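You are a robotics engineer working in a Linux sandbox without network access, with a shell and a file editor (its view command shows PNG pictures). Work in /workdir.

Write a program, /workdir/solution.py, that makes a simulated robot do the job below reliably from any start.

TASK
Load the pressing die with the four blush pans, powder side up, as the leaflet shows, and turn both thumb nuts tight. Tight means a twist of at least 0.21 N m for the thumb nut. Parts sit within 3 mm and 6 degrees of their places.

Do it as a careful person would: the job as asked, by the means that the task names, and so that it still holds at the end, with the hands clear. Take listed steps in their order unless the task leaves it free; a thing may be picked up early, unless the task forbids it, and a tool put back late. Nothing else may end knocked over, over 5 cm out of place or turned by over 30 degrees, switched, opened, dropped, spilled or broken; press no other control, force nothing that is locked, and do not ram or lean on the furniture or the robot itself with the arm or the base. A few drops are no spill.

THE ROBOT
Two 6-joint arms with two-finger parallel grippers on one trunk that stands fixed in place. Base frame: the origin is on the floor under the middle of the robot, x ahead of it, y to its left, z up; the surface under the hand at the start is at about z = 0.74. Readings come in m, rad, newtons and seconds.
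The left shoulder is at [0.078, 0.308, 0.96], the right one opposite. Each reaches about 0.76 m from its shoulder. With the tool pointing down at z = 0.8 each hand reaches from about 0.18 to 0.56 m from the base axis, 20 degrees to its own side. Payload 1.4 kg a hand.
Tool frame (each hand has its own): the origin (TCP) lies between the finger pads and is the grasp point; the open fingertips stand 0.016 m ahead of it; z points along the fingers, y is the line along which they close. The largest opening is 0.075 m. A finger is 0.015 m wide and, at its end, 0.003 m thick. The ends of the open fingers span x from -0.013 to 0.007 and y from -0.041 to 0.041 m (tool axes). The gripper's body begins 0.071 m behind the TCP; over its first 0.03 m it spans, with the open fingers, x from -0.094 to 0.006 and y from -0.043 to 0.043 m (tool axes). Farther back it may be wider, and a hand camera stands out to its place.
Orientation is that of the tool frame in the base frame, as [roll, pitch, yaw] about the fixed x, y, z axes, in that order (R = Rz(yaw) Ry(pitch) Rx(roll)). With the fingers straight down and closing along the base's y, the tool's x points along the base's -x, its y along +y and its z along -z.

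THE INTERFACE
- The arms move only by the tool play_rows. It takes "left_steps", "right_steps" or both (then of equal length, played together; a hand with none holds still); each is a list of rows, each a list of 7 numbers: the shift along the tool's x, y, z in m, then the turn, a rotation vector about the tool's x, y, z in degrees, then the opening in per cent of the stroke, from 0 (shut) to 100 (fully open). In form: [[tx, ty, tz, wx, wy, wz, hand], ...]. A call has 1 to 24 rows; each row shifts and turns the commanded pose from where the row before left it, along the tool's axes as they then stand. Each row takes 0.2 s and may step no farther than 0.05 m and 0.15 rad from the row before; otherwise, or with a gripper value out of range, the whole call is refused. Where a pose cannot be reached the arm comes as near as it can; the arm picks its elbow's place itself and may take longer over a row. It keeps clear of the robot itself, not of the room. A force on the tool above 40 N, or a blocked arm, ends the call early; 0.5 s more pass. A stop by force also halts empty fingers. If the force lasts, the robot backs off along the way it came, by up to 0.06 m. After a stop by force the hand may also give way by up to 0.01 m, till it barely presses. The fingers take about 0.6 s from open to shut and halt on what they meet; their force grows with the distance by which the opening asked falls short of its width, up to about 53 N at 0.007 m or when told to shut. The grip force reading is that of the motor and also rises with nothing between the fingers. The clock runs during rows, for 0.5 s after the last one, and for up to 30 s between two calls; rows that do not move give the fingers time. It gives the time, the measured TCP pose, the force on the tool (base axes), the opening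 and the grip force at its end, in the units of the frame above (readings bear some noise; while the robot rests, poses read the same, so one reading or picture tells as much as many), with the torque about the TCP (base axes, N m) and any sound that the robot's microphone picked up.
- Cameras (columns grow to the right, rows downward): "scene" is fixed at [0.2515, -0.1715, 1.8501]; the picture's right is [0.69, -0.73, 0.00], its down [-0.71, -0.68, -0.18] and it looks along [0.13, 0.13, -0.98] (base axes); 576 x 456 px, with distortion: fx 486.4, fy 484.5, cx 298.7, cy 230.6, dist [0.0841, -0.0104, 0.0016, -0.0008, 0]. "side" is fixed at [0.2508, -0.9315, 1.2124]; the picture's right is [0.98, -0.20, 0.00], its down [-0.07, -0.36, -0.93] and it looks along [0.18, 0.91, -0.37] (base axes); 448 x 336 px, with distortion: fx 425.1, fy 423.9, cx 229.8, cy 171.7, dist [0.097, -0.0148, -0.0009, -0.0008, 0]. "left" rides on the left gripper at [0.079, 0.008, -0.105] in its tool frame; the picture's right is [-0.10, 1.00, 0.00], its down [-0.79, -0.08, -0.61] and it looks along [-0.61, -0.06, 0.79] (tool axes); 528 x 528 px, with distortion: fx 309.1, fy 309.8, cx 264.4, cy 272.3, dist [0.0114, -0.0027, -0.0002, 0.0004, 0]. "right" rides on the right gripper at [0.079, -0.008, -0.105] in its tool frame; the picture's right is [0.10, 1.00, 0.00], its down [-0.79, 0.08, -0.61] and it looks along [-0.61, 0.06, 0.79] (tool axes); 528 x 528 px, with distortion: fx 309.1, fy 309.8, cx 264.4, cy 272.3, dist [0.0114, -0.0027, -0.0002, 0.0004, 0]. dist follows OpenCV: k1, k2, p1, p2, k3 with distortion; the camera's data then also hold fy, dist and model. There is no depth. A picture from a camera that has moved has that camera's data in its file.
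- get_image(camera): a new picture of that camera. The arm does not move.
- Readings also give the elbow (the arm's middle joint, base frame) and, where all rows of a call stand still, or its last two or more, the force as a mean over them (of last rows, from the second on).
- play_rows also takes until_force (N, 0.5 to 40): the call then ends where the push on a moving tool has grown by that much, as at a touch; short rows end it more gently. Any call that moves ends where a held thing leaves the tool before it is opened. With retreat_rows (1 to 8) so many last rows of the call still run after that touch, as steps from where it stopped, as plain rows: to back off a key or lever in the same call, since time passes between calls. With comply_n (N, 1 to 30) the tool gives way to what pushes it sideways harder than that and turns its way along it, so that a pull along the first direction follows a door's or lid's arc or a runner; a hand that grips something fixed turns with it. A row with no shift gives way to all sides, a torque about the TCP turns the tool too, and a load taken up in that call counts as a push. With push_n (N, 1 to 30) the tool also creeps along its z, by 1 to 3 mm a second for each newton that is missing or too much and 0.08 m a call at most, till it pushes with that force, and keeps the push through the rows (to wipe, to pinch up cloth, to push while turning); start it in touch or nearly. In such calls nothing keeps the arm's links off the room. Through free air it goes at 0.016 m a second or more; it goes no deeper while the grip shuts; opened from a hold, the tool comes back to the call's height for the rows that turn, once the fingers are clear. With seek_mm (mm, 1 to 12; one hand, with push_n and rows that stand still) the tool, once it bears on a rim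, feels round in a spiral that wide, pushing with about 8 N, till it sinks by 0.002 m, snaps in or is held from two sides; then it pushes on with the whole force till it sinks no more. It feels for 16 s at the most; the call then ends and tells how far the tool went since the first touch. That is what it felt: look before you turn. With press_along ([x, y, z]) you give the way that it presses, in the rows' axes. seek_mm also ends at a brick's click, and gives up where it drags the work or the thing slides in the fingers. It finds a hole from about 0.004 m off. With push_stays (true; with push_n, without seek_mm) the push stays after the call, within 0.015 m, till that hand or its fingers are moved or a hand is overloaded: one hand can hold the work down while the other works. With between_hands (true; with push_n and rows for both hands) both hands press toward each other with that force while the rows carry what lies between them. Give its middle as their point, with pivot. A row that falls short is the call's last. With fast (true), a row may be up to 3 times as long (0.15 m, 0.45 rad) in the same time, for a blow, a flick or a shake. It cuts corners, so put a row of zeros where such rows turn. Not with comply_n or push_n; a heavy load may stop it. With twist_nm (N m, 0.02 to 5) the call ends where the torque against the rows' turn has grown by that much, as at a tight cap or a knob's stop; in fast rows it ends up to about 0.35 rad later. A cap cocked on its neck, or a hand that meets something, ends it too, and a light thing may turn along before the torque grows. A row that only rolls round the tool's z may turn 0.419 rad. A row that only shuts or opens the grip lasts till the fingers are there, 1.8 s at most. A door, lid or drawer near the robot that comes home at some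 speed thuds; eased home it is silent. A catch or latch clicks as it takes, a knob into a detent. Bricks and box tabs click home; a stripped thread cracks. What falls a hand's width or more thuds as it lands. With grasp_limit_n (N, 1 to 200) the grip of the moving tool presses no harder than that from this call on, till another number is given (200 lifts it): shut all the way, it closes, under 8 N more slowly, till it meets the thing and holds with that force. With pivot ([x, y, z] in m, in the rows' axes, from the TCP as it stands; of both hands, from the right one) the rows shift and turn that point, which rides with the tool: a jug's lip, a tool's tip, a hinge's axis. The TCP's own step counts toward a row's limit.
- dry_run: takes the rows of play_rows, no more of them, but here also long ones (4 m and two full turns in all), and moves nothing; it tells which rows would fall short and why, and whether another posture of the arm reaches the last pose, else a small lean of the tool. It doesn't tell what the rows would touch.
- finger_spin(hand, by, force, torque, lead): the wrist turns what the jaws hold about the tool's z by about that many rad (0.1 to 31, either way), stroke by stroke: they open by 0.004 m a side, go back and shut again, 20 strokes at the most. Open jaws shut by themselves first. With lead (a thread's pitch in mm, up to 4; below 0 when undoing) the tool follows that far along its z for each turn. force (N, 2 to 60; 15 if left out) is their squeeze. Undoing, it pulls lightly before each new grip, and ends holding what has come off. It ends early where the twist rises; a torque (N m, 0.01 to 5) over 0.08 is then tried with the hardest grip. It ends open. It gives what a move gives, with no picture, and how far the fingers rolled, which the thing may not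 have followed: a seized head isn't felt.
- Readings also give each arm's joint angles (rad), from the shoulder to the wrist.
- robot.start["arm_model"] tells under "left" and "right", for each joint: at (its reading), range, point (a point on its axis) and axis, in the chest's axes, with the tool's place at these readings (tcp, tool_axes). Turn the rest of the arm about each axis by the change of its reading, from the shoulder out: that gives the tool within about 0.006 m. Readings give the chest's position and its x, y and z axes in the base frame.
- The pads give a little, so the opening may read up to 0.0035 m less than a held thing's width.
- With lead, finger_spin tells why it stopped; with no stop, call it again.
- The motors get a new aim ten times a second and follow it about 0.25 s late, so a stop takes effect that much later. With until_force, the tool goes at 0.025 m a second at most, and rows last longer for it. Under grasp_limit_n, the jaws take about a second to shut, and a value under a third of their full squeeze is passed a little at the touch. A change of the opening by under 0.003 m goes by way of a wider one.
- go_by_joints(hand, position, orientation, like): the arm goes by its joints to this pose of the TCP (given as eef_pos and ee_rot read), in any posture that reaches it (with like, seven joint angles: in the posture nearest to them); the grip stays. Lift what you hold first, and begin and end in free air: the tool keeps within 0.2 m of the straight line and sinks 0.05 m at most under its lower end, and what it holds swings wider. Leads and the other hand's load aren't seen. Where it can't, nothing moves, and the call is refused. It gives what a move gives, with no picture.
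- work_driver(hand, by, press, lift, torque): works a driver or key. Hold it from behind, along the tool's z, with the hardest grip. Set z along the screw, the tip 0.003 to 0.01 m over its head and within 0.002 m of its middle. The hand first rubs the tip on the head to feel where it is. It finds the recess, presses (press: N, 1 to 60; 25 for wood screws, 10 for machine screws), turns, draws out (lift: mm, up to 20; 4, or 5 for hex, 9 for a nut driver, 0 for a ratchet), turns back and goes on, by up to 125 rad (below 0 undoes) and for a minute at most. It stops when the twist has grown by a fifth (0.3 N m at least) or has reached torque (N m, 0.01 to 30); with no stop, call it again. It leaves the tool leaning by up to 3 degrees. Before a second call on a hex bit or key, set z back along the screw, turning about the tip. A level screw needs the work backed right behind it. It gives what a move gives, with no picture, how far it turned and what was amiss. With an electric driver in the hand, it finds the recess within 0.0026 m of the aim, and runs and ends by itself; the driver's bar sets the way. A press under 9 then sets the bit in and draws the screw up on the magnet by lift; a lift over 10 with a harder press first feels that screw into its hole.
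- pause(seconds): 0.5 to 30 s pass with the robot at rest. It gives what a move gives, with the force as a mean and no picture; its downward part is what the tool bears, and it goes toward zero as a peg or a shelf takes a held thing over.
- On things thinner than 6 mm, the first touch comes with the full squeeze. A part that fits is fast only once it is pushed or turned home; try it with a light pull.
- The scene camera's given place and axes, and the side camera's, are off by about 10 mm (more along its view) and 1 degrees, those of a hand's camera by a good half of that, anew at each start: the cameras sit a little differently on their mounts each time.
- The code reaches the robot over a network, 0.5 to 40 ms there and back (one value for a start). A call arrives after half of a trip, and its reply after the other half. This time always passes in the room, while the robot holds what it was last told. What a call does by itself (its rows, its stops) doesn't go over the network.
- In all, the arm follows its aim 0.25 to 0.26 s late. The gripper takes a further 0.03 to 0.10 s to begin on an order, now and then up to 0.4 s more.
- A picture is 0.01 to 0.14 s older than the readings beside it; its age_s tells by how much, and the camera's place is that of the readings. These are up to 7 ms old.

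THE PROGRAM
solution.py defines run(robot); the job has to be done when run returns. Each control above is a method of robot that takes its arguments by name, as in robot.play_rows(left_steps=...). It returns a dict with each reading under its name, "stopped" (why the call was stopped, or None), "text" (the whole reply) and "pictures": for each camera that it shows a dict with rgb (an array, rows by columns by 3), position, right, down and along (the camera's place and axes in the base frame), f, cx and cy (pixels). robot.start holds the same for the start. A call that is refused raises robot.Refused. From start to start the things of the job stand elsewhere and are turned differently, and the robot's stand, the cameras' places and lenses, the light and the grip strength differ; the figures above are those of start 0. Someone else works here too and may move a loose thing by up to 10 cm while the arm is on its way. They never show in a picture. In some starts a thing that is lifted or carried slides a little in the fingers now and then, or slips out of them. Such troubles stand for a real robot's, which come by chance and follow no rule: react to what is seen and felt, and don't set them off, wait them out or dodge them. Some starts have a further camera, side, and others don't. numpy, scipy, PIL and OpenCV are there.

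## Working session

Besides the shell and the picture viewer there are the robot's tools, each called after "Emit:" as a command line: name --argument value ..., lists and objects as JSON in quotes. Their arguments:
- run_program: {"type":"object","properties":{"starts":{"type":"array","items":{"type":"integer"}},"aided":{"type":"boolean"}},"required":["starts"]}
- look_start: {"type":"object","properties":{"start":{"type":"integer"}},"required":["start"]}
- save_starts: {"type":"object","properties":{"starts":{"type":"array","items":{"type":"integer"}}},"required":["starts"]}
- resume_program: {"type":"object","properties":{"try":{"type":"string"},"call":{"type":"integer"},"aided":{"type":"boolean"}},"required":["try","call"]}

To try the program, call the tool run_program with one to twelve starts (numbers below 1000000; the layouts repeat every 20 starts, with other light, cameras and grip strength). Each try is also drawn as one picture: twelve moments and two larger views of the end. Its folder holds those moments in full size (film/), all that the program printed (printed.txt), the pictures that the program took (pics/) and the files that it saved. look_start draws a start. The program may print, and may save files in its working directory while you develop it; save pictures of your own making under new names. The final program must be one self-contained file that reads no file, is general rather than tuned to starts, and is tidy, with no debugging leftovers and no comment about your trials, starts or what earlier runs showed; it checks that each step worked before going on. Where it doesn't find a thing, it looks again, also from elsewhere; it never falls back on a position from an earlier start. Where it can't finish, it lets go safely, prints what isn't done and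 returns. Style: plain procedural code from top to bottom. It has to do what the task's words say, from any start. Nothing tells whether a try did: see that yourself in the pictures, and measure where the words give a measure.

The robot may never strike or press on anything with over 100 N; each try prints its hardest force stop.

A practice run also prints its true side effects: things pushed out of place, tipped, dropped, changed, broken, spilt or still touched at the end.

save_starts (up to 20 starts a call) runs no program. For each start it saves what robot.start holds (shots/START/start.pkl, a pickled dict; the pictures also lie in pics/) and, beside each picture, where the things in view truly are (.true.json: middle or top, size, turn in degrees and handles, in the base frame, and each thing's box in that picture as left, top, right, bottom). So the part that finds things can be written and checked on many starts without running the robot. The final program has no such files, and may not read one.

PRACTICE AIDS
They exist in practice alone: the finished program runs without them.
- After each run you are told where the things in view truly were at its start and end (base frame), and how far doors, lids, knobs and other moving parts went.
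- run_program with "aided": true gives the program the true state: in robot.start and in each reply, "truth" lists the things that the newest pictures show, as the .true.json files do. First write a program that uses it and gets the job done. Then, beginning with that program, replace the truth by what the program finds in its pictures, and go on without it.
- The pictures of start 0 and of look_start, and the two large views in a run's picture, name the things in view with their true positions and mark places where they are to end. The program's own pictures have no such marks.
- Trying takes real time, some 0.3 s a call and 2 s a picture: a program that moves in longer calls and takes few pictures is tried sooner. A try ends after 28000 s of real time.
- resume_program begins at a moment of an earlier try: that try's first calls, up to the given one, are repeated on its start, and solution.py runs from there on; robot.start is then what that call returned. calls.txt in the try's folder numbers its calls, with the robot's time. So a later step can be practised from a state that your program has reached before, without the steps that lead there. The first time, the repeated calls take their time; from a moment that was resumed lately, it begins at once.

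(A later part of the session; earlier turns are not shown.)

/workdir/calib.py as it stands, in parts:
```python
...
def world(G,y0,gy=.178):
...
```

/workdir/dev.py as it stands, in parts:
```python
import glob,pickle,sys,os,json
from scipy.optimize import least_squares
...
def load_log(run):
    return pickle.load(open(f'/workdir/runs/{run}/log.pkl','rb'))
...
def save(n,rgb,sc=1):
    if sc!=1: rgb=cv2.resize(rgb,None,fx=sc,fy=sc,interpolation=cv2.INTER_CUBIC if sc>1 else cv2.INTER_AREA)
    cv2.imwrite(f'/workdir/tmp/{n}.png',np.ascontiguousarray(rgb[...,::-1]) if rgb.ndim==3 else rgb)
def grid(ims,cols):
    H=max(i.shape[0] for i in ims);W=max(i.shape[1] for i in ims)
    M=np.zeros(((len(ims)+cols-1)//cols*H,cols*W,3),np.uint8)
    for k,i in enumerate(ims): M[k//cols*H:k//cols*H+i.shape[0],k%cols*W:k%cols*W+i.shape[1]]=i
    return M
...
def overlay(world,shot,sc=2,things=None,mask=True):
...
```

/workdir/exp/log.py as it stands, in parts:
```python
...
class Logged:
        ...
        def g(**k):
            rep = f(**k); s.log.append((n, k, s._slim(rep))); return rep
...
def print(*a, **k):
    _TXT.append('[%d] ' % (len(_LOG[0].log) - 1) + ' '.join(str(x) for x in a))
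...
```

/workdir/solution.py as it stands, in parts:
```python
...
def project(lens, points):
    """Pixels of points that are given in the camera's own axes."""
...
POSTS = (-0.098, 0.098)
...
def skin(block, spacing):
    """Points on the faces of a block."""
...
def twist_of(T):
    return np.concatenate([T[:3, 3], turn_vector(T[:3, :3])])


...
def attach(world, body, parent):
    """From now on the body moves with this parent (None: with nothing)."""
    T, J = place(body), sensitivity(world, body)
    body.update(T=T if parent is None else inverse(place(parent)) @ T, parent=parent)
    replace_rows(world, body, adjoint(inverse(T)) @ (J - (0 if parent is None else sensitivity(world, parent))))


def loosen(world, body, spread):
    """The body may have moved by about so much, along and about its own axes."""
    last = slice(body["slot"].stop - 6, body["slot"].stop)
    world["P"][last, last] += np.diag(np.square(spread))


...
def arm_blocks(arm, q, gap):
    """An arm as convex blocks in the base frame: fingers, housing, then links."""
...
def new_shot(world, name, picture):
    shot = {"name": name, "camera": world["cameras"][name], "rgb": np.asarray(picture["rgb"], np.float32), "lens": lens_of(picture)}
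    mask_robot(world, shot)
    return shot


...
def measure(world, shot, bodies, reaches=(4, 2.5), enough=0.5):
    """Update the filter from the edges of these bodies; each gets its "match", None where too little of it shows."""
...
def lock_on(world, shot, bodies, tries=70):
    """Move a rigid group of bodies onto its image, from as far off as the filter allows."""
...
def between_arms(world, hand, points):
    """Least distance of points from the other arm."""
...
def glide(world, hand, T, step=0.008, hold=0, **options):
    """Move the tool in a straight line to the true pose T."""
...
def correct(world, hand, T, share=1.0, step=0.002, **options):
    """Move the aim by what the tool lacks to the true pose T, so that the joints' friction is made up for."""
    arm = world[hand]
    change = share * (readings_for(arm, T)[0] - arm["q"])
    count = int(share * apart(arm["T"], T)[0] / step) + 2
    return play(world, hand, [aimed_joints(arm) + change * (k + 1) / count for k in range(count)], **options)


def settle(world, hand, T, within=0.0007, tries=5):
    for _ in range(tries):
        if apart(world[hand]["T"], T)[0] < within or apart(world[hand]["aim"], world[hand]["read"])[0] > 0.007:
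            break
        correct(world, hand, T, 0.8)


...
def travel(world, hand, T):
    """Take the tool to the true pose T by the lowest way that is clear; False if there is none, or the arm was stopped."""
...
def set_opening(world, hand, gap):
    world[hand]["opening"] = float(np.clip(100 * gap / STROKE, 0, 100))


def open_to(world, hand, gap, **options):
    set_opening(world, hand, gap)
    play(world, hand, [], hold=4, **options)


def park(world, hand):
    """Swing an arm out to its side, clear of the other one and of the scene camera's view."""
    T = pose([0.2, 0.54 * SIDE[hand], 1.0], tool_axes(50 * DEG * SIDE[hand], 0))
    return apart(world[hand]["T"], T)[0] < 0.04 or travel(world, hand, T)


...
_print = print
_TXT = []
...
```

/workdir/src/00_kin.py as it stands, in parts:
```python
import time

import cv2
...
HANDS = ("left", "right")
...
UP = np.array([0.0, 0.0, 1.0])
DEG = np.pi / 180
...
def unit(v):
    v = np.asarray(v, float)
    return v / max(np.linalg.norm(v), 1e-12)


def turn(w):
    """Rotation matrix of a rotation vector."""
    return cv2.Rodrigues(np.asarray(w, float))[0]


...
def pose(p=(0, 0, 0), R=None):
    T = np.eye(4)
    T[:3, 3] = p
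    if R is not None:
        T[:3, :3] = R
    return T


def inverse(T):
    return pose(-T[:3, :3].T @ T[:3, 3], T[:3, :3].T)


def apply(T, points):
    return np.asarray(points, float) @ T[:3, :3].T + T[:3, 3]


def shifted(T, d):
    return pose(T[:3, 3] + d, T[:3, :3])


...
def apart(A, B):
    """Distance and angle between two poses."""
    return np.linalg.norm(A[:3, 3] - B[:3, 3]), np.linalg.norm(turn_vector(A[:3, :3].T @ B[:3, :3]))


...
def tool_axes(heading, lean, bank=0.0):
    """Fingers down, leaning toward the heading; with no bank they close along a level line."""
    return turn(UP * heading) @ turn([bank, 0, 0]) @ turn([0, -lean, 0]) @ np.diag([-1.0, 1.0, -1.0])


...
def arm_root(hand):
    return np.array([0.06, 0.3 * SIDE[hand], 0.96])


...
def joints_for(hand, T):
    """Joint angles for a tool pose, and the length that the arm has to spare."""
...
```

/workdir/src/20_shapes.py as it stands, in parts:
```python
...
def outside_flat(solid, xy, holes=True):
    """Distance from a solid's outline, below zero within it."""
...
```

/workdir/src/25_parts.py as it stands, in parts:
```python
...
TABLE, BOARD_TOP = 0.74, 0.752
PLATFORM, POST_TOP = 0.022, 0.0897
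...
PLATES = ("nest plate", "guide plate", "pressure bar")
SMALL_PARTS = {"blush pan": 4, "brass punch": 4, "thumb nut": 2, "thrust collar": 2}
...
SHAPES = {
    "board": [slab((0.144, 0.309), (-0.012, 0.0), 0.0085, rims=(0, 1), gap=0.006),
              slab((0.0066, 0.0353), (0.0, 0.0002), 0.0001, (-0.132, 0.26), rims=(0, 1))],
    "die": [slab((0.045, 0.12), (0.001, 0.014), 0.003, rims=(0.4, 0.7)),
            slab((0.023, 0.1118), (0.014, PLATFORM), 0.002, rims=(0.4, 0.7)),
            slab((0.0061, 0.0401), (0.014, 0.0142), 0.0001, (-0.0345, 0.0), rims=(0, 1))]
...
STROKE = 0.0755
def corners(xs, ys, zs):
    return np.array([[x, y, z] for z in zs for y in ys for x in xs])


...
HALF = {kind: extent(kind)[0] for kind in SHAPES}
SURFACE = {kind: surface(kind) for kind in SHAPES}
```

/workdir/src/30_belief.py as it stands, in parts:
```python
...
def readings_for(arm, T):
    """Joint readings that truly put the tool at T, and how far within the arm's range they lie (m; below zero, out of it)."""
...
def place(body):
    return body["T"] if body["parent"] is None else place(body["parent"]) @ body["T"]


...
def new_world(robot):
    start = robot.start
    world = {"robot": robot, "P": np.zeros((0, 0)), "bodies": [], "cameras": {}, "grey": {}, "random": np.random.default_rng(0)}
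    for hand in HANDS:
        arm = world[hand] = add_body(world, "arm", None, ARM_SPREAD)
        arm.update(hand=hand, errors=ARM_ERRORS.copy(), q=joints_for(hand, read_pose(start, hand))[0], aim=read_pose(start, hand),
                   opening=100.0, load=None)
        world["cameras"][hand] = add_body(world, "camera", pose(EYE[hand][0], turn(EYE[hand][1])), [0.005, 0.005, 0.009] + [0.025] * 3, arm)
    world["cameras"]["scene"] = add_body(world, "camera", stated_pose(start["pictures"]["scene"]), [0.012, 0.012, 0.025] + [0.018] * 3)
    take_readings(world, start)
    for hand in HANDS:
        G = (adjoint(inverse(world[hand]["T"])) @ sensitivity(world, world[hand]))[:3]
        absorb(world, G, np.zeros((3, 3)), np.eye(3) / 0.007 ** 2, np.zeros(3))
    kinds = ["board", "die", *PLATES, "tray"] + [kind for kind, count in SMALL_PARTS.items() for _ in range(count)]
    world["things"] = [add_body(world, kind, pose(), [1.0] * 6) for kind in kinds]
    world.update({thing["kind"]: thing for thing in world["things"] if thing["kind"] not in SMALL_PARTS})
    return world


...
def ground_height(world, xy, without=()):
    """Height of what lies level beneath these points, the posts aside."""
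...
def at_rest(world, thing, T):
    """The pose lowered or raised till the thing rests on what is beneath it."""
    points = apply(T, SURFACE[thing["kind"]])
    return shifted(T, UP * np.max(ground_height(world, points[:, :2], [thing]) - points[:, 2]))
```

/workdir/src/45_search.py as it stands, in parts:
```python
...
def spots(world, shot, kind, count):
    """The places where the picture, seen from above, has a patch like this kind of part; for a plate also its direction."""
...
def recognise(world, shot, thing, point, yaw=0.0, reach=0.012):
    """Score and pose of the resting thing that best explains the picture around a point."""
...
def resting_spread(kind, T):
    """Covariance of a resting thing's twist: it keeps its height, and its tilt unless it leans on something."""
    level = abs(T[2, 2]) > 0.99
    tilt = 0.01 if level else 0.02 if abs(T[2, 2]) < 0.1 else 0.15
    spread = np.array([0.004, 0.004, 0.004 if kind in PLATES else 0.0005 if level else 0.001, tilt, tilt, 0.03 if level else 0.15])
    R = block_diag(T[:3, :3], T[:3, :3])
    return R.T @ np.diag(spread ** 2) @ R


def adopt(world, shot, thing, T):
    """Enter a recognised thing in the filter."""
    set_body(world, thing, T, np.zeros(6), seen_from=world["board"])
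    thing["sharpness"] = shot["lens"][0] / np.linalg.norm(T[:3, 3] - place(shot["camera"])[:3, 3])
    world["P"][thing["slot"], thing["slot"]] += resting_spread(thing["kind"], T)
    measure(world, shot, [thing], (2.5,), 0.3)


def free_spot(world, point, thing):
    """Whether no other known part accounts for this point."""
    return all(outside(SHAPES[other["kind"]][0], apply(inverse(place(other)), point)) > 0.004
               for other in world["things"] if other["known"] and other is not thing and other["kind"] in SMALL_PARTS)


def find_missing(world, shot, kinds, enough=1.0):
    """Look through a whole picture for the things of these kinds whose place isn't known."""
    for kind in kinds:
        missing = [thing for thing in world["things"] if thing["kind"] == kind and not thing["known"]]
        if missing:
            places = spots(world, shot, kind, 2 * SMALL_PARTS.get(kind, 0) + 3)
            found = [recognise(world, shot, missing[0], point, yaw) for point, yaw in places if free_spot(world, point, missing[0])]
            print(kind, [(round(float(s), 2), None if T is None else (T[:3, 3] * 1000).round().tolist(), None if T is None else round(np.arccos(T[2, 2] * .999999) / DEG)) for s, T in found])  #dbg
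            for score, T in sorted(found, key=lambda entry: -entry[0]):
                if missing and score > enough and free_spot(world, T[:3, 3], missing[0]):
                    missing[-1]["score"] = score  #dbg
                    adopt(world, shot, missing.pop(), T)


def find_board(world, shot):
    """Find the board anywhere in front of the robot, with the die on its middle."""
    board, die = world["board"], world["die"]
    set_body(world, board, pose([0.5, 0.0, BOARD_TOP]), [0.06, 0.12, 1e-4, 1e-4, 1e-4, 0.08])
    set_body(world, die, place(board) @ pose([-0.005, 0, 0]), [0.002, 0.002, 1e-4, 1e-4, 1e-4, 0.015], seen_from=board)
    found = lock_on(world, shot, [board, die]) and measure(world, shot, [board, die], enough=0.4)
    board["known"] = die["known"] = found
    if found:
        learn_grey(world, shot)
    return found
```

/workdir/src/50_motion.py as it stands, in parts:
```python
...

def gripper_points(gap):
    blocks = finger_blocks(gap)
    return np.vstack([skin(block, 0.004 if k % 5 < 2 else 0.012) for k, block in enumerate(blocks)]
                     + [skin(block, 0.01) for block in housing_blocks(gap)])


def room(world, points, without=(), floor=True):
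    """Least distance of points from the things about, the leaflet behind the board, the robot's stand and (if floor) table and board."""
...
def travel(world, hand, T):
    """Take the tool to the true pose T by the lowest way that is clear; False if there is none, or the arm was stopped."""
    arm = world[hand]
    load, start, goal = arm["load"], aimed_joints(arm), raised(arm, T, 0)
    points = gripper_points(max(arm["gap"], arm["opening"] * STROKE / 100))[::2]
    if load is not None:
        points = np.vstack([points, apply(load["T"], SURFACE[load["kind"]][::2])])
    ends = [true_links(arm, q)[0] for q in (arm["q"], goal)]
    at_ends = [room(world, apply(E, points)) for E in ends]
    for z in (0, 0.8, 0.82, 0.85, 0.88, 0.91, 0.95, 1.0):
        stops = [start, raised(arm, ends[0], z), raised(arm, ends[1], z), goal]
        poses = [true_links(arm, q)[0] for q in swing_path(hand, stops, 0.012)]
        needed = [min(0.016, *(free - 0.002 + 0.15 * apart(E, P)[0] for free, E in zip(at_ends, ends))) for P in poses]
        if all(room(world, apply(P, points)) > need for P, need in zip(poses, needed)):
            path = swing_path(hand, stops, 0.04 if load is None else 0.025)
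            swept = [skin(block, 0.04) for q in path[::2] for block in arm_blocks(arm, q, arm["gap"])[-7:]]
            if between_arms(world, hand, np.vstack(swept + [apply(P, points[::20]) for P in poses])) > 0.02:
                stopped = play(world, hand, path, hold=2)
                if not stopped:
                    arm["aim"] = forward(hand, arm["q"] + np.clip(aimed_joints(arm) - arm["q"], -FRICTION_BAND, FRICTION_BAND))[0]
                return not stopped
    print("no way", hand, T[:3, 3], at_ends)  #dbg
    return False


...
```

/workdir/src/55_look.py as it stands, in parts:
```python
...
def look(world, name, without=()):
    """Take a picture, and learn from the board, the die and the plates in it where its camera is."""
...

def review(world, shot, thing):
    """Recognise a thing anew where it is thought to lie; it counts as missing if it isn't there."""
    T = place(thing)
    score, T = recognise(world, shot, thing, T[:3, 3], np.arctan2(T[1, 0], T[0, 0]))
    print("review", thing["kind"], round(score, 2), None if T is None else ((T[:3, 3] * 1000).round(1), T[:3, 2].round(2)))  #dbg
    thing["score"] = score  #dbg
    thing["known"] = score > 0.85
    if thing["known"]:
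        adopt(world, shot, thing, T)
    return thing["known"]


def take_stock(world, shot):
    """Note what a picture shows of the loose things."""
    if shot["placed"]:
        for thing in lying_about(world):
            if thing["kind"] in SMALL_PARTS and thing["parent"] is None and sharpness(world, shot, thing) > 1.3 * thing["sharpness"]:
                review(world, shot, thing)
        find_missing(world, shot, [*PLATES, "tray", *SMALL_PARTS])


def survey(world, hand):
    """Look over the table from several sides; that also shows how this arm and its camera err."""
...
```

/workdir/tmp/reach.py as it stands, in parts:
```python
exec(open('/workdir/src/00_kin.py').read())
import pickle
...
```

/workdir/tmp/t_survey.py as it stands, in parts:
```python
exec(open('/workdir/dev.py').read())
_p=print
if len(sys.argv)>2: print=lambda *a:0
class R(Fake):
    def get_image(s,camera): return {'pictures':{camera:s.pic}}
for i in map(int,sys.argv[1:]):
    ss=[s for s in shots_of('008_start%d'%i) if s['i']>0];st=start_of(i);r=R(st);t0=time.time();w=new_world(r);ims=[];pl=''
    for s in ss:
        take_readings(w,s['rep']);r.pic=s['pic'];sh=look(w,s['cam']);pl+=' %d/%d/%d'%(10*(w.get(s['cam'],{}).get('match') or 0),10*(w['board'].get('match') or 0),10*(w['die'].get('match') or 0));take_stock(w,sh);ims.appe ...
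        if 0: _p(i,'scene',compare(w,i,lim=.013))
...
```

```bash
cd /workdir && python3 - <<'EOF'
s=open('/workdir/src/45_search.py').read()
old=s[s.index("def find_missing("):s.index("def find_board(")]
s=s.replace(old,'''def score_needed(world, kind, T):
    """The plates' holes and the label look somewhat like small parts, so a find there has to be a plain one."""
    on_label = outside_flat(SHAPES["board"][1], apply(inverse(place(world["board"])), T[:3, 3])[:2]) < 0.003
    return 1.35 if kind in SMALL_PARTS and (on_label or ground_height(world, T[None, :2, 3])[0] > BOARD_TOP + 0.003) else 0.95


def find_missing(world, shot, kinds):
    """Look through a whole picture for the things of these kinds that are missing, or were seen only faintly."""
    for kind in kinds:
        open_ones = [thing for thing in world["things"] if thing["kind"] == kind and not (thing["known"] and thing["score"] > 1.2)]
        if open_ones:
            open_ones.sort(key=lambda thing: -thing["score"] if thing["known"] else 0)
            places = spots(world, shot, kind, 2 * SMALL_PARTS.get(kind, 0) + 4)
            found = [recognise(world, shot, open_ones[-1], point, yaw) for point, yaw in places if free_spot(world, point, open_ones[-1])]
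            for score, T in sorted(found, key=lambda entry: -entry[0]):
                if open_ones and score > 0.95 and score > score_needed(world, kind, T) and free_spot(world, T[:3, 3], open_ones[-1]):
                    thing = open_ones.pop()
                    if not thing["known"] or score > thing["score"]:
                        print("found", kind, round(score, 2), (T[:3, 3] * 1000).round(), T[:3, 2].round(2))  #dbg
                        adopt(world, shot, thing, T, score)


''')
s=s.replace("def adopt(world, shot, thing, T):","def adopt(world, shot, thing, T, score):")
s=s.replace("""    thing["sharpness"] = shot["lens"][0] / np.linalg.norm(T[:3, 3] - place(shot["camera"])[:3, 3])""","""    thing.update(score=score, sharpness=shot["lens"][0] / np.linalg.norm(T[:3, 3] - place(shot["camera"])[:3, 3]))""")
s=s.replace("tilt = 0.01 if level","tilt = 0.003 if level")
open('/workdir/src/45_search.py','w').write(s)
s=open('/workdir/src/55_look.py').read()
old=s[s.index("def review("):s.index("def take_stock(")]
s=s.replace(old,'''def spun_toward(T, way):
    """The pose turned about its own z, so that its x points as near as it can along this way."""
    local = way @ T[:3, :3]
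    return T @ pose(R=turn(UP * np.arctan2(local[1], local[0])))


def review(world, shot, thing):
    """Recognise a thing anew where it is thought to lie; it counts as missing if it isn't there."""
    before = place(thing)
    score, T = recognise(world, shot, thing, before[:3, 3], np.arctan2(before[1, 0], before[0, 0]))
    print("review", thing["kind"], round(score, 2), None if T is None else ((T[:3, 3] * 1000).round(1), T[:3, 2].round(2)))  #dbg
    thing["known"] = score > 0.85 and score > score_needed(world, thing["kind"], T) - 0.1
    if thing["known"]:
        adopt(world, shot, thing, spun_toward(T, before[:3, 0]) if thing["kind"] in SMALL_PARTS else T, score)
    return thing["known"]


''')
open('/workdir/src/55_look.py','w').write(s)
EOF
cat > src/60_grasp.py <<'EOF'
# ---------------------------------------------------------------- choosing grasps
# A grasp is a dict: "G" is the tool's pose in the thing's own axes, "width" what lies between the pads.

PAD = np.array([-0.0015, 0.0, 0.011])
TIP_CORNERS = np.array([[0.0051, 0.0, 0.0166], [-0.006, 0.0, 0.0166]])
# How far down a part the fingertips reach, from its middle.
TIP_LEVEL = {"blush pan": -0.002, "brass punch": -0.001, "thrust collar": -0.0028, "thumb nut": -0.005}


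def pad_at(point, R):
    return pose(np.array(point) - R @ PAD, R)


def round_grasp(kind, heading, lean, short=0.0):
    """Across a round part, this much short of its middle."""
    R = tool_axes(heading, lean)
    end = np.sign(np.cos(lean)) * (abs(np.cos(lean)) > 0.45)
    height = end * (TIP_LEVEL[kind] - np.min(end * (TIP_CORNERS - PAD) @ R[2]))
    return pad_at([-short * np.cos(heading), -short * np.sin(heading), height], R)


def grasps_of(thing):
    kind, T = thing["kind"], place(thing)
    half, grasps = HALF[kind], []
    if kind in SMALL_PARTS:
        spin = inverse(T) @ spun_toward(T, np.array([0.02, 0.0, -1.0]))
        for lean in range(-180, 180, 6):
            for heading in range(0, 360, 15):
                grasps += [{"G": spin @ round_grasp(kind, heading * DEG, lean * DEG, short), "width": 2 * half[0],
                            "cost": abs(lean - 24) / 40 + 600 * short, "like": (lean, short)} for short in (0.0, 0.004, 0.007)]
            if kind != "blush pan" and abs(T[2, 2]) < 0.3:
                grasps += [{"G": spin @ pad_at([0, 0, 0], tool_axes(lean * DEG, 0, side * np.pi / 2)), "width": 2 * half[2], "cost": 1.5,
                            "like": side} for side in (1, -1)]
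    else:
        pocket = max(r for _, _, r in SHAPES[kind][0]["holes"])
        for lean, heading in itertools.product(range(0, 50, 6), (0, 180)):
            if pocket > 0.01 and WEB:
                R = tool_axes(heading * DEG, lean * DEG)
                height = max(-half[2], -0.003) + 0.0003 - np.min((TIP_CORNERS - PAD) @ R[2])
                grasps += [{"G": pad_at([0, y, height], R), "width": 0.042 - 2 * pocket + 0.002, "cost": abs(lean - 21) / 30 + 20 * abs(y)}
                           for y in (-0.042, 0.0, 0.042)]
            for y, bank, z in itertools.product(np.arange(-4, 5) * 0.019, (-27, -21, -15, -8, 0, 8, 15, 21, 27), (0.001, 0.0035)):
                grasps.append({"G": pad_at([0, y, z], tool_axes((heading + 90) * DEG, lean * DEG, bank * DEG)),
                               "width": 2 * (half[0] * np.cos(bank * DEG) + half[2] * abs(np.sin(bank * DEG))),
                               "cost": 2 + abs(lean - 21) / 30 + 25 * abs(y) + abs(bank) / 25 + 100 * z})
    return [grasp for grasp in grasps if T[2, :3] @ grasp["G"][:3, 2] < -0.5]


def hover(T, share=1.0):
    return shifted(T, share * (0.025 * UP - 0.022 * T[:3, 2]))


def grip_room(world, T, gap, without):
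    """How much room the open gripper has at a pose; its housing has to keep a wider berth than its fingers."""
    points = gripper_points(round(gap, 3))
    tips = points[:, 2] > -0.02
    return min(room(world, apply(T, points[tips]), without), room(world, apply(T, points[~tips]), without) - 0.007)


def strain(arm, poses):
    """Cost of how near these poses come to the end of the arm's range; None if one lies beyond it."""
    least = 1.0
    for T in poses:
        q, spare = readings_for(arm, T)
        least = min(least, spare)
        if least < 0:
            return None
    return 0.008 / (0.004 + least) + 0.15 * abs(q[5])


def turns_of(kind):
    return [pose(R=turn(UP * yaw)) for yaw in np.arange(0, 360, 10 if kind in SMALL_PARTS else 180) * DEG]


def way_in(world, hand, thing, G, width, seat):
    """Cost and pose of the thing for the best way to put it on its seat as it is held; None if there is none."""
    drop = POST_TOP + BOARD_TOP + 0.015 - seat[2, 3] if SHAPES[thing["kind"]][0]["holes"] else 0.025
    ways = []
    for spin in turns_of(thing["kind"]):
        cost = strain(world[hand], [shifted(seat @ spin @ G, UP * drop), seat @ spin @ G])
        if cost is not None:
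            ways.append((cost, seat @ spin))
    beneath = [other for other in world["things"] if other is thing or other["kind"] == "die" or other["parent"] is world["die"] and other["kind"] in PLATES]
    best = None
    for cost, T in sorted(ways, key=lambda way: way[0]):
        if best is None or cost < best[0]:
            free = grip_room(world, T @ G, width + 0.004, beneath)
            if free > -0.001 and grip_room(world, shifted(T @ G, 0.004 * UP), width + 0.004, [thing]) > 0:
                cost += 250 * max(0.005 - free, 0)
                best = (cost, T) if best is None or cost < best[0] else best
    return best


def open_places(world, thing):
    """Level, empty places where a thing can be put down to be gripped anew."""
    size = HALF[thing["kind"]][0]
    found = []
    for x, y in itertools.product(np.arange(0.3, 0.58, 0.02), np.arange(-0.36, 0.42, 0.02)):
        around = np.array([x, y]) + corners((-1, 0, 1), (-1, 0, 1), [0])[:, :2] * (size + 0.025)
        ground = ground_height(world, around, [thing])
        if np.ptp(ground) < 0.002 and ground[0] < BOARD_TOP + 0.003:
            free = room(world, np.column_stack([around, ground + 0.005]), [thing], floor=False)
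            found.append((abs(x - 0.42) + 0.5 * abs(abs(y) - 0.17) - 4 * free + (free < 0.005), np.array([x, y, ground[0]])))
    places = []
    for _, point in sorted(found, key=lambda entry: entry[0]):
        if all(np.linalg.norm(point - other) > 0.07 for other in places):
            places.append(point)
    return places[:7]


def way_down(world, hand, thing, G, width, places):
    """Cost and pose of the thing for the best way to put it down, upright if that can be; None if there is none."""
    kind, arm = thing["kind"], world[hand]
    facing = inverse(spun_toward(pose(), np.cross(G[:3, 1], UP) + 1e-3 * G[:3, 2]))
    attitudes = [(0, 0, 2)]
    if kind in SMALL_PARTS:
        attitudes += [(0, side * tilt, 2 + tilt / 12) for tilt in (10, 20) for side in (1, -1)]
        attitudes += [(0, 90, 7), (0, -90, 7), (90, 0, 7), (-90, 0, 7)] * (kind != "blush pan") + [(0, 180, 9)]
    for roll, pitch, price in attitudes:
        R = turn(np.array([roll, pitch, 0]) * DEG) @ facing[:3, :3]
        if R[2] @ G[:3, 2] > -0.55:
            continue
        ways = []
        for (rank, point), yaw in itertools.product(enumerate(places), np.arange(0, 360, 30) * DEG):
            out = point - arm_root(hand)
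            T = pose(point - UP * (SURFACE[kind] @ R[2]).min(), turn(UP * (yaw + np.arctan2(out[1], out[0]))) @ R)
            cost = strain(arm, [T @ G, hover(T @ G)]) if np.hypot(*out[:2]) < 0.53 else None
            if cost is not None:
                ways.append((price + cost + 0.1 * rank + (price == 7) * (1 + unit(out[:2]) @ T[:2, 2]), T))
        for cost, T in sorted(ways, key=lambda way: way[0])[:12]:
            if grip_room(world, T @ G, width + 0.012, [thing]) > 0.0005 and room(world, apply(T, SURFACE[kind]), [thing], False) > 0.008:
                return cost, at_rest(world, thing, T)
    return None


def plan_grasp(world, thing, seat, hands=HANDS):
    """The cheapest grasp that either puts the thing on its seat, or brings it to where it can be gripped better."""
    T, options, known, places = place(thing), [], {}, None
    for grasp, hand in itertools.product(grasps_of(thing), hands):
        cost = strain(world[hand], [T @ grasp["G"], hover(T @ grasp["G"])]) if joints_for(hand, T @ grasp["G"])[1] > -0.03 else None
        if cost is not None:
            tried = sum(h == hand and apart(T @ grasp["G"], P)[0] < 0.01 and apart(T @ grasp["G"], P)[1] < 0.3 for h, P in world["failed grasps"])
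            options.append((grasp["cost"] + cost + 2 * abs((T @ grasp["G"])[2, 1]) + 2 * tried + 0.5 * (hand != world["working"]), hand, grasp))
    best = (np.inf, None)
    for cost, hand, grasp in sorted(options, key=lambda option: option[0]):
        like = (hand, grasp.get("like", id(grasp)))
        if cost + known.get(like, 0.2) >= best[0]:
            continue
        P, gap = T @ grasp["G"], grasp["width"] + 0.013
        if grip_room(world, P, gap, [thing]) < -0.0005 or grip_room(world, hover(P, 0.5), gap, [thing]) < 0.002:
            continue
        cost += 300 * max(0.007 - room(world, apply(P, gripper_points(round(gap, 3))), [thing], False), 0)
        if like not in known:
            way = None if thing["kind"] in SMALL_PARTS and np.hypot(*apply(grasp["G"], PAD)[:2]) > 0.002 else way_in(world, hand, thing, grasp["G"], grasp["width"], seat)
            if way is None:
                places = open_places(world, thing) if places is None else places
                way = way_down(world, hand, thing, grasp["G"], grasp["width"], places)
            known[like] = np.inf if way is None else way[0]
        if cost + known[like] < best[0]:
            best = (cost + known[like], dict(grasp, hand=hand, gap=gap, cost=cost + known[like]))
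    return best[1]


EOF
python3 - <<'EOF'
s=open('/workdir/src/00_kin.py').read().replace("import time\n","import functools\nimport itertools\n")
open('/workdir/src/00_kin.py','w').write(s)
s=open('/workdir/src/50_motion.py').read().replace("def gripper_points(","@functools.lru_cache(maxsize=None)\ndef gripper_points(").replace('gripper_points(max(arm["gap"], arm["opening"] * STROKE / 100))','gripper_points(round(max(arm["gap"], arm["opening"] * STROKE / 100), 3))')
open('/workdir/src/50_motion.py','w').write(s)
s=open('/workdir/src/30_belief.py').read().replace('"grey": {}, "random": np.random.default_rng(0)}','"grey": {}, "random": np.random.default_rng(0),\n             "failed grasps": [], "working": None}')
open('/workdir/src/30_belief.py','w').write(s)
s=open('/workdir/dev.py').read().replace("import glob,","import time,glob,")
open('/workdir/dev.py','w').write(s)
s=open('/workdir/tmp/t_survey.py').read()+"    w['robot']=None;pickle.dump(w,open('tmp/w%d.pkl'%i,'wb'))\n"
open('/workdir/tmp/t_survey.py','w').write(s)
EOF
cat > tmp/t_plan.py <<'EOF'
exec(open('/workdir/dev.py').read())
WEB=1
def hl(T):
    y=T[:3,1];hd=np.arctan2(-y[0],y[1]);R=turn([-np.arcsin(y[2]),0,0])@turn(-UP*hd)@T[:3,:3];return 'h%d l%d b%d'%(round(hd/DEG),round(np.arctan2(R[0,2],-R[2,2])/DEG),round(np.arcsin(y[2])/DEG))
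for i in map(int,sys.argv[1:]):
    w=pickle.load(open('tmp/w%d.pkl'%i,'rb'));D=place(w['die']);print('==',i)
    for th in w['things'][2:]:
        k=th['kind']
        if k=='tray' or not th['known']: continue
        T=place(th)
        if k in SMALL_PARTS and T[2,2]>.99 and .27<T[0,3]<.68: continue
        seat=D@pose([0,{'blush pan':-.021,'brass punch':-.021,'thumb nut':.098,'thrust collar':.098}.get(k,0),{'nest plate':.025,'guide plate':.035,'pressure bar':.064,'blush pan':.027,'brass punch':.045,'thrust collar':.075,'thumb nut':.098}[k]])
        t=time.time();g=plan_grasp(w,th,seat);t=time.time()-t
        if g is None: print(k[-5:],T[:3,3].round(3),T[:3,2].round(1),None);continue
        a=way_in(w,g['hand'],th,g['G'],g['width'],seat);b=a or way_down(w,g['hand'],th,g['G'],g['width'],open_places(w,th))
        print(k[-5:],T[:2,3].round(2),T[:3,2].round(1),g['hand'],'%.1f'%g['cost'],hl(T@g['G']),(apply(g['G'],PAD)*1000).round(),'in' if a else ('down',b[1][:2,3].round(2),b[1][:3,2].round(1)),hl(b[1]@g['G']),'%.1fs'%t)
EOF
export OMP_NUM_THREADS=1; (python3 tmp/t_survey.py 2 3 5 7 9 > tmp/o1 2>&1 &  python3 tmp/t_survey.py 12 13 15 19 23 > tmp/o2 2>&1; wait); grep -h "^13\|^23\|Error\|MISS" tmp/o1 tmp/o2; python3 tmp/t_plan.py 2 3 5 7 13 | tr -s ' '
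```

```text
13  0/9/7 9/9/8 9/9/8 10/9/7 9/10/7 9/9/8 10/8/8 9/8/8 10/8/8 9/9/8 10/8/8 31s [] []
23  0/9/7 9/9/8 9/9/8 9/9/7 9/10/7 10/9/8 9/9/8 9/9/8 9/9/7 10/9/8 10/8/8 17s [] []
== 2
plate [0.55 0.35] [-0. -0. 1.] left 1.4 h90 l24 b0 [0. 0. 5.] in h0 l24 b0 0.8s
plate [0.55 0.27] [-0. 0. 1.] left 1.5 h-90 l24 b0 [0. 0. 5.] in h0 l24 b0 0.8s
e bar [0.65 0.09] [-0. 0. 1.] left 6.0 h-90 l36 b21 [0. 0. 3.] in h-90 l36 b21 0.5s
h pan [ 0.753 -0.217 0.745] [ 0. -0. 1.] None
punch [ 0.51 -0.25] [-0. -1. -0.] right 6.8 h90 l36 b-1 [0. 0. 6.] ('down', array([ 0.34, -0.18]), array([-0. , -0.3, 0.9])) h83 l-34 b0 2.3s
ollar [0.24 0.02] [0. 0. 1.] left 0.7 h-74 l24 b0 [0. 0. 5.] in h-14 l24 b0 1.1s
== 3
plate [0.55 0.3 ] [-0. -0. 1.] left 1.6 h-90 l30 b0 [0. 0. 5.] in h0 l30 b0 1.1s
plate [0.55 0.22] [-0. -0. 1.] left 1.5 h-90 l30 b0 [0. 0. 5.] in h0 l30 b0 1.0s
e bar [0.65 0.04] [-0. -0. 1.] left 6.1 h-90 l42 b21 [0. 0. 3.] in h-90 l42 b21 0.5s
punch [ 0.58 -0.31] [ 0. -1. 0.] right 11.0 h92 l18 b-16 [0. 0. 0.] ('down', array([ 0.36, -0.08]), array([-0.8, -0.6, 0. ])) h36 l18 b0 1.5s
ollar [0.57 0.36] [0.1 1. 0. ] left 8.8 h83 l-23 b-16 [-4. 1. 0.] in h-20 l66 b0 1.9s
== 5
plate [0.55 0.4 ] [-0. -0. 1.] left 1.2 h90 l24 b0 [0. 0. 5.] in h0 l24 b0 0.8s
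plate [0.55 0.32] [-0. 0. 1.] left 1.2 h90 l24 b0 [0. 0. 5.] in h0 l24 b0 0.8s
e bar [0.65 0.14] [-0. -0. 1.] left 5.2 h-90 l24 b21 [0. 0. 3.] in h-90 l24 b21 0.5s
h pan [ 0.27 -0.01] [ 0. -0. 1.] left 0.7 h-62 l24 b0 [-0. 0. 6.] in h-22 l24 b0 1.0s
h pan [ 0.57 -0.18] [ 0.1 -0.5 0.9] right 1.8 h-65 l11 b9 [ 0. -0. 7.] in h40 l42 b0 0.7s
punch [ 0.7 -0.2] [-0.1 1. -0. ] right 9.8 h8 l37 b0 [ 0. -0. 0.] ('down', array([ 0.46, -0.1 ]), array([-0.9, -0.4, 0. ])) h117 l0 b0 1.0s
b nut [ 0.44 -0.18] [-0.2 -0.8 0.5] right 3.1 h-93 l3 b14 [-0. -0. 4.] in h50 l60 b0 1.3s
b nut [0.39 0.12] [-0.4 0. 0.9] left 0.8 h-4 l50 b0 [ 0. -0. 3.] in h-4 l24 b0 0.8s
== 7
plate [0.55 0.3 ] [-0. -0. 1.] left 1.5 h90 l24 b0 [0. 0. 5.] in h0 l24 b0 1.0s
plate [0.55 0.22] [-0. -0. 1.] left 1.5 h-90 l24 b0 [0. 0. 5.] in h0 l24 b0 1.0s
e bar [0.65 0.04] [-0. 0. 1.] left 5.9 h-90 l36 b21 [0. 0. 3.] in h-90 l36 b21 0.5s
punch [ 0.74 -0.22] [-1. 0. -0.] right 5.7 h-2 l43 b15 [-0. -0. 6.] in h148 l-48 b0 0.3s
punch [ 0.69 -0.29] [ 0. -0. 1.] right 1.3 h-1 l42 b0 [ 0. -0. 8.] in h30 l42 b0 0.3s
== 13
plate [0.55 0.3 ] [-0. -0. 1.] left 1.7 h-90 l30 b0 [0. 0. 5.] in h0 l30 b0 1.0s
plate [0.55 0.22] [-0. -0. 1.] left 1.5 h-90 l30 b0 [0. 0. 5.] in h0 l30 b0 0.9s
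e bar [0.65 0.04] [-0. 0. 1.] left 6.1 h-90 l42 b21 [0. 0. 3.] in h-90 l42 b21 0.5s
h pan [ 0.57 -0.28] [ 0.1 -0.5 0.8] right 1.6 h-80 l-2 b1 [ 0. -0. 6.] in h29 l30 b0 0.4s
punch [ 0.39 -0.12] [-0.5 0. 0.9] left 1.1 h-4 l54 b0 [ 0. -0. 7.] in h-34 l24 b0 0.9s
punch [ 0.68 -0.29] [ 0. -0. 1.] right 1.2 h0 l36 b0 [ 0. -0. 7.] in h29 l36 b0 0.3s
b nut [0.39 0.14] [-1. -0.1 -0. ] left 2.7 h4 l48 b0 [-0. 0. 2.] in h-130 l-42 b0 0.7s
```

```bash
cd /workdir && python3 - <<'EOF'
s=open('/workdir/src/60_grasp.py').read()
s=s.replace('"cost": abs(lean - 24) / 40 + 600 * short','"cost": min(abs(lean - 24) / 40, 0.8) + 600 * short')
s=s.replace("""    ways = []
    for spin in turns_of(thing["kind"]):""","""    ways = []
    for spin in turns_of(thing["kind"]) if G[2, 2] < -0.6 and -0.76 < G[2, 0] < 0.1 else ():""")
open('/workdir/src/60_grasp.py','w').write(s)
EOF
cat >> src/55_look.py <<'EOF'
def viewpoint(world, hand, point, heading, distance=0.19, lean=25 * DEG):
    """A free tool pose from which the hand's camera sees a point, from as near this heading as can be; None if there is none."""
    arm, options = world[hand], []
    for more, tilt, farther in itertools.product(np.arange(-120, 121, 15) * DEG, np.arange(-20, 21, 10) * DEG, (0, 0.03, 0.07, 0.12)):
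        R = tool_axes(heading + more, lean + tilt)
        T = pose(point - R @ apply(world["cameras"][hand]["T"], (distance + farther) * unit([0, -0.42, 1])), R)
        if readings_for(arm, T)[1] > 0.003:
            options.append((abs(more) + 2 * abs(tilt) + 15 * farther, T))
    for _, T in sorted(options, key=lambda option: option[0]):
        body = np.vstack([skin(block, 0.03) for block in arm_blocks(arm, readings_for(arm, T)[0], arm["gap"])])
        if grip_room(world, T, arm["gap"], ()) > 0.015 and between_arms(world, hand, body) > 0.03:
            return T
    return None


def look_at(world, hand, point, heading, **view):
    T = viewpoint(world, hand, point, heading, **view)
    return look(world, hand) if T is not None and travel(world, hand, T) else None


EOF
cat > src/65_handle.py <<'EOF'
# ---------------------------------------------------------------- picking up and letting go

SQUEEZE = {"blush pan": 30.0}


def other_hand(hand):
    return HANDS[hand == "left"]


def work_with(world, hand):
    world["working"] = hand
    return park(world, other_hand(hand))


def holding(world, hand):
    arm = world[hand]
    return arm["load"] is not None and arm["gap"] > 0.6 * arm["width"]


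def lose(world, hand):
    """The hand's load is gone, nobody knows where."""
    arm = world[hand]
    print("The", arm["load"]["kind"], "slipped from the fingers.")
    attach(world, arm["load"], None)
    arm["load"]["known"], arm["load"] = False, None


def pick_up(world, thing, seat):
    """Grip a thing and lift it a little; gives the hand that holds it, or None."""
    grasp = plan_grasp(world, thing, seat)
    for _ in range(4):
        if grasp is None:
            return None
        hand, before = grasp["hand"], place(thing)
        print("pick", thing["kind"], hand, before[:3, 3].round(3), hl(before @ grasp["G"]), "cost %.1f" % grasp["cost"])  #dbg
        work_with(world, hand)
        set_opening(world, hand, max(grasp["gap"], 0.045) if thing["kind"] in SMALL_PARTS else grasp["gap"])
        if not travel(world, hand, hover(before @ grasp["G"])):
            world["failed grasps"].append((hand, before @ grasp["G"]))
            return None
        if not review(world, look(world, hand, [thing]), thing):
            return None
        if apart(before, place(thing))[0] < 0.003 and apart(before, place(thing))[1] < 0.06:
            break
        grasp = plan_grasp(world, thing, seat)
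    if grasp is None or grasp["hand"] != hand or apart(world[hand]["T"], hover(place(thing) @ grasp["G"]))[1] > 0.3:
        return None
    arm = world[hand]
    set_opening(world, hand, grasp["gap"])
    glide(world, hand, hover(place(thing) @ grasp["G"], 0.4), hold=1)
    shot = look(world, hand, [thing])
    if not measure(world, shot, [thing], (5, 3), 0.45):
        review(world, shot, thing)
        return None
    T = place(thing) @ grasp["G"]
    glide(world, hand, hover(T, 0.06), 0.005)
    settle(world, hand, T)
    open_to(world, hand, 0.0, grasp_limit_n=SQUEEZE.get(thing["kind"], 200.0))
    print("gripped gap %.1f of %.1f" % (arm["gap"] * 1000, grasp["width"] * 1000), "off", ((arm["T"] - T)[:3, 3] * 1000).round(1), arm["force"], world["reply"][hand + "_gripper_force"])  #dbg
    if not -0.006 < arm["gap"] - grasp["width"] < 0.004:
        world["failed grasps"].append((hand, T))
        open_to(world, hand, grasp["gap"])
        glide(world, hand, hover(T))
        review(world, look(world, hand, [thing]), thing)
        return None
    attach(world, thing, arm)
    thing["T"] = shifted(thing["T"], [0, -apply(thing["T"] @ grasp["G"], PAD)[1], 0])
    arm.update(load=thing, width=grasp["width"])
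    glide(world, hand, shifted(T, 0.012 * UP), 0.004)
    glide(world, hand, hover(T), hold=1)
    return hand if see_load(world, hand) else None


def see_load(world, hand, slip=1.0):
    """Measure how the load lies in the fingers, where it may have slid; False if it is gone."""
    load = world[hand]["load"]
    if not holding(world, hand):
        lose(world, hand)
        return False
    before = load["T"]  #dbg
    shot = look(world, hand)
    loosen(world, load, slip * np.array([0.001] * 3 + [0.03] * 3))
    if slip < 0.5 and measure(world, shot, [load], enough=0.6):
        print(" load %.2f" % load["match"], (twist_of(inverse(before) @ load["T"]) * 1000).round(1))  #dbg
        return True
    for _ in range(3):
        if lock_on(world, shot, [load], 100) and measure(world, shot, [load], enough=0.55):
            break
        loosen(world, load, [0.003] * 3 + [0.15] * 3)
    print(" load", _, load["match"], (twist_of(inverse(before) @ load["T"]) * 1000).round(1), "gap %.1f" % (world[hand]["gap"] * 1000))  #dbg
    return True


def let_go(world, hand, more=0.012):
    arm = world[hand]
    thing = arm["load"]
    attach(world, thing, None)
    arm["load"] = None
    open_to(world, hand, arm["gap"] + more, grasp_limit_n=200.0)


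EOF
cat > exp/dbg.py <<'EOF'
np.set_printoptions(precision=4,suppress=True,linewidth=200)
WEB=1
def hl(T):
    y=T[:3,1];hd=np.arctan2(-y[0],y[1]);R=turn([-np.arcsin(y[2]),0,0])@turn(-UP*hd)@T[:3,:3];return 'h%d l%d b%d'%(round(hd/DEG),round(np.arctan2(R[0,2],-R[2,2])/DEG),round(np.arcsin(y[2])/DEG))
def mm(v): return (np.asarray(v)*1000).round(1)
EOF
cat > exp/log.py <<'EOF'

import pickle, traceback, os, time
class Logged:
    def __init__(s, r):
        s._r = r; s.start = r.start; s.Refused = r.Refused; s.log = [('start', {}, s._slim(r.start))]; s.snaps = {}
    def _slim(s, rep):
        out = dict(rep)
        out['pictures'] = {c: {k: (cv2.imencode('.png', v)[1] if k == 'rgb' else v) for k, v in p.items()} for c, p in (rep.get('pictures') or {}).items()}
        return out
    def snap(s):
        if _W and s.log[-1][0] == 'get_image': s.snaps[len(s.log) - 1] = pickle.dumps(dict(_W[0], robot=None))
    def __getattr__(s, n):
        f = getattr(s._r, n)
        def g(**k):
            s.snap(); rep = f(**k); s.log.append((n, k, s._slim(rep)))
            for l in rep['text'].split('\n'):
                if 'sound' in l or 'heard' in l: print('SOUND', l)
            return rep
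        return g
_LOG = [None]; _W = []
_run = run; _print = print; _TXT = []; _new_world = new_world
def new_world(robot):
    _W.append(_new_world(robot)); return _W[0]
def print(*a, **k):
    _TXT.append('[%d] ' % (len(_LOG[0].log) - 1) + ' '.join(' '.join(str(x) for x in a).split()).replace('[ ', '['))
def run(robot):
    r = Logged(robot); _LOG[0] = r
    try:
        _run(r)
    except Exception:
        _TXT.append(traceback.format_exc())
    finally:
        r.snap(); open('out.txt', 'w').write('\n'.join(_TXT) + '\n'); _print('\n'.join(_TXT[-1:])[-300:], 'cpu %d' % time.process_time())
        pickle.dump((r.log, r.snaps), open('log.pkl', 'wb'))
EOF
cat > exp/e6.py <<'EOF'
def run(robot):
    w=new_world(robot)
    for h in HANDS: park(w,h)
    take_stock(w,look(w,'scene'))
    for h in HANDS[::-1]: work_with(w,h);survey(w,h)
    th=w['nest plate'];seat=lambda z=0:place(w['die'])@pose([0,0,.025+z])
    h=pick_up(w,th,seat());arm=w[h]
    spin=inverse(seat())@way_in(w,h,th,inverse(th['T']),arm['width'],seat())[1]
    tool=lambda z:seat(z)@spin@inverse(th['T'])
    def rel(): 
        M=inverse(place(w['die']))@place(th)@inverse(spin);print('holes',mm(apply(M,[[0,y,-.003] for y in POSTS])-[[0,y,POST_TOP] for y in POSTS]).tolist(),'roll',mm(M[2,0]),arm['force'])
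    travel(w,h,tool(.085));see_load(w,h);rel()
    glide(w,h,tool(.072),.004);settle(w,h,tool(.072));see_load(w,h,.2);rel()
    settle(w,h,tool(.072),.0003);rel();see_load(w,h,.2);rel()
    o=other_hand(h);sh=look_at(w,o,apply(place(w['die']),[0,-.098,POST_TOP]),80*DEG);measure(w,sh,[th]);print(th['match']);rel()
    settle(w,h,tool(.071),.0003);rel()
    for z in(.068,.065,.062,.059):
        correct(w,h,tool(z),hold=2);rel();see_load(w,h,.2);rel();measure(w,look(w,o),[th]);rel()
        if arm['force'][2]>6: break
EOF
cat >> dev.py <<'EOF'
exec(open('/workdir/exp/dbg.py').read())
_LOGS={}
def moment(run,i):
    if run not in _LOGS: _LOGS[run]=load_log(run)
    log,snaps=_LOGS[run]
    while i not in snaps: i-=1
    w=pickle.loads(snaps[i]);(c,p),=log[i][2]['pictures'].items();p=dict(p,rgb=cv2.imdecode(p['rgb'],1));return w,new_shot(w,c,p)
EOF
cat > show.py <<'EOF'
# show.py run mode idx... ; mode: f full, t top half, c centre crop x2, z centre x4; add r for raw
exec(open('/workdir/dev.py').read())
run,mode=sys.argv[1:3];ims=[]
for a in sys.argv[3:]:
    i,*at=map(int,a.split(','));w,sh=moment(run,i);sc=4 if 'z' in mode else 2 if 'c' in mode else 1
    im=overlay(w,sh,sc,mask=False) if 'r' not in mode else cv2.resize(sh['rgb'].astype('u1'),None,fx=sc,fy=sc,interpolation=cv2.INTER_CUBIC)
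    if sc>1:
        u,v=np.array(at)*sc if at else (project(sh['lens'],apply(inverse(sh['camera']['T']),[.005,0,.018]))*sc).astype(int);im=im[max(v-180,0):v+180,max(u-220,0):u+220]
    elif 't' in mode and sh['name']!='scene': im=im[:350]
    if sh['name']!='scene': im=im[::-1,::-1]
    im=np.ascontiguousarray(im);cv2.putText(im,str(i),(3,14),0,.5,(0,255,255));ims.append(im)
save('a',grid(ims,min(3,len(ims))))
EOF
cat > build.sh <<'EOF'
#!/bin/bash
cd /workdir; cat src/*.py exp/dbg.py "$@" exp/log.py > solution.py; python3 -m py_compile solution.py
EOF
chmod +x build.sh; ./build.sh exp/e6.py
```

```text
(no output)
```

Emit:
run_program --starts '[10]'

```text
start 10: the program ran to its end; ended at 100 s after 65 calls; force stops 0; side effects: die nest is still touched; picture: runs/009_start10/film.png
truly, at the start (base frame, m): nest plate middle [0.55, 0.352, 0.763], turned 0.0 degrees; guide plate middle [0.55, 0.268, 0.767], turned 0.0 degrees; pressure bar middle [0.65, 0.09, 0.766], turned -90.0 degrees; blush pan middle [0.259, -0.087, 0.745], turned -70.0 degrees; brass punch middle [0.594, -0.138, 0.765], turned 125.0 degrees; blush pan middle [0.316, 0.029, 0.745], turned 90.0 degrees; brass punch middle [0.417, -0.094, 0.765], turned 24.0 degrees; blush pan middle [0.446, -0.21, 0.757], turned -165.0 degrees; brass punch middle [0.652, -0.26, 0.753], turned -45.0 degrees; blush pan middle [0.528, -0.178, 0.757], turned -15.0 degrees; brass punch middle [0.471, -0.072, 0.765], turned 11.0 degrees; thrust collar middle [0.408, 0.169, 0.757], turned -140.0 degrees; thrust collar middle [0.33, 0.216, 0.745], turned -1.0 degrees; thumb nut middle [0.533, -0.091, 0.76], turned 92.0 degrees; thumb nut middle [0.411, 0.002, 0.76], turned 12.0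 degrees; pink face cloth middle [0.256, -0.615, 0.761], its own corners [[0.233, -0.526, 0.743], [0.288, -0.619, 0.743], [0.258, -0.723, 0.743], [0.162, -0.572, 0.743]], 33% lying open
truly, at the end (base frame, m): nest plate middle [0.545, 0.089, 0.836], turned -90.0 degrees; guide plate middle [0.55, 0.268, 0.767], turned 0.0 degrees; pressure bar middle [0.65, 0.09, 0.766], turned -90.0 degrees; blush pan middle [0.259, -0.087, 0.745], turned -70.0 degrees; brass punch middle [0.594, -0.138, 0.765], turned 125.0 degrees; blush pan middle [0.316, 0.029, 0.745], turned 90.0 degrees; brass punch middle [0.417, -0.094, 0.765], turned 24.0 degrees; blush pan middle [0.446, -0.21, 0.757], turned -165.0 degrees; brass punch middle [0.652, -0.26, 0.753], turned -45.0 degrees; blush pan middle [0.528, -0.178, 0.757], turned -15.0 degrees; brass punch middle [0.471, -0.072, 0.765], turned 11.0 degrees; thrust collar middle [0.408, 0.169, 0.757], turned -140.0 degrees; thrust collar middle [0.33, 0.216, 0.745], turned -1.0 degrees; thumb nut middle [0.533, -0.091, 0.76], turned 92.0 degrees; thumb nut middle [0.411, 0.002, 0.76], turned 12.0 degrees; die base middle [0.545, 0.09, 0.797], turned -90.0 degrees
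[65] holes [[-0.4, -0.5, -8.9], [-0.3, -0.5, -8.2]] roll -3.7 [-0.68 0.32 -0.57] cpu 19
```

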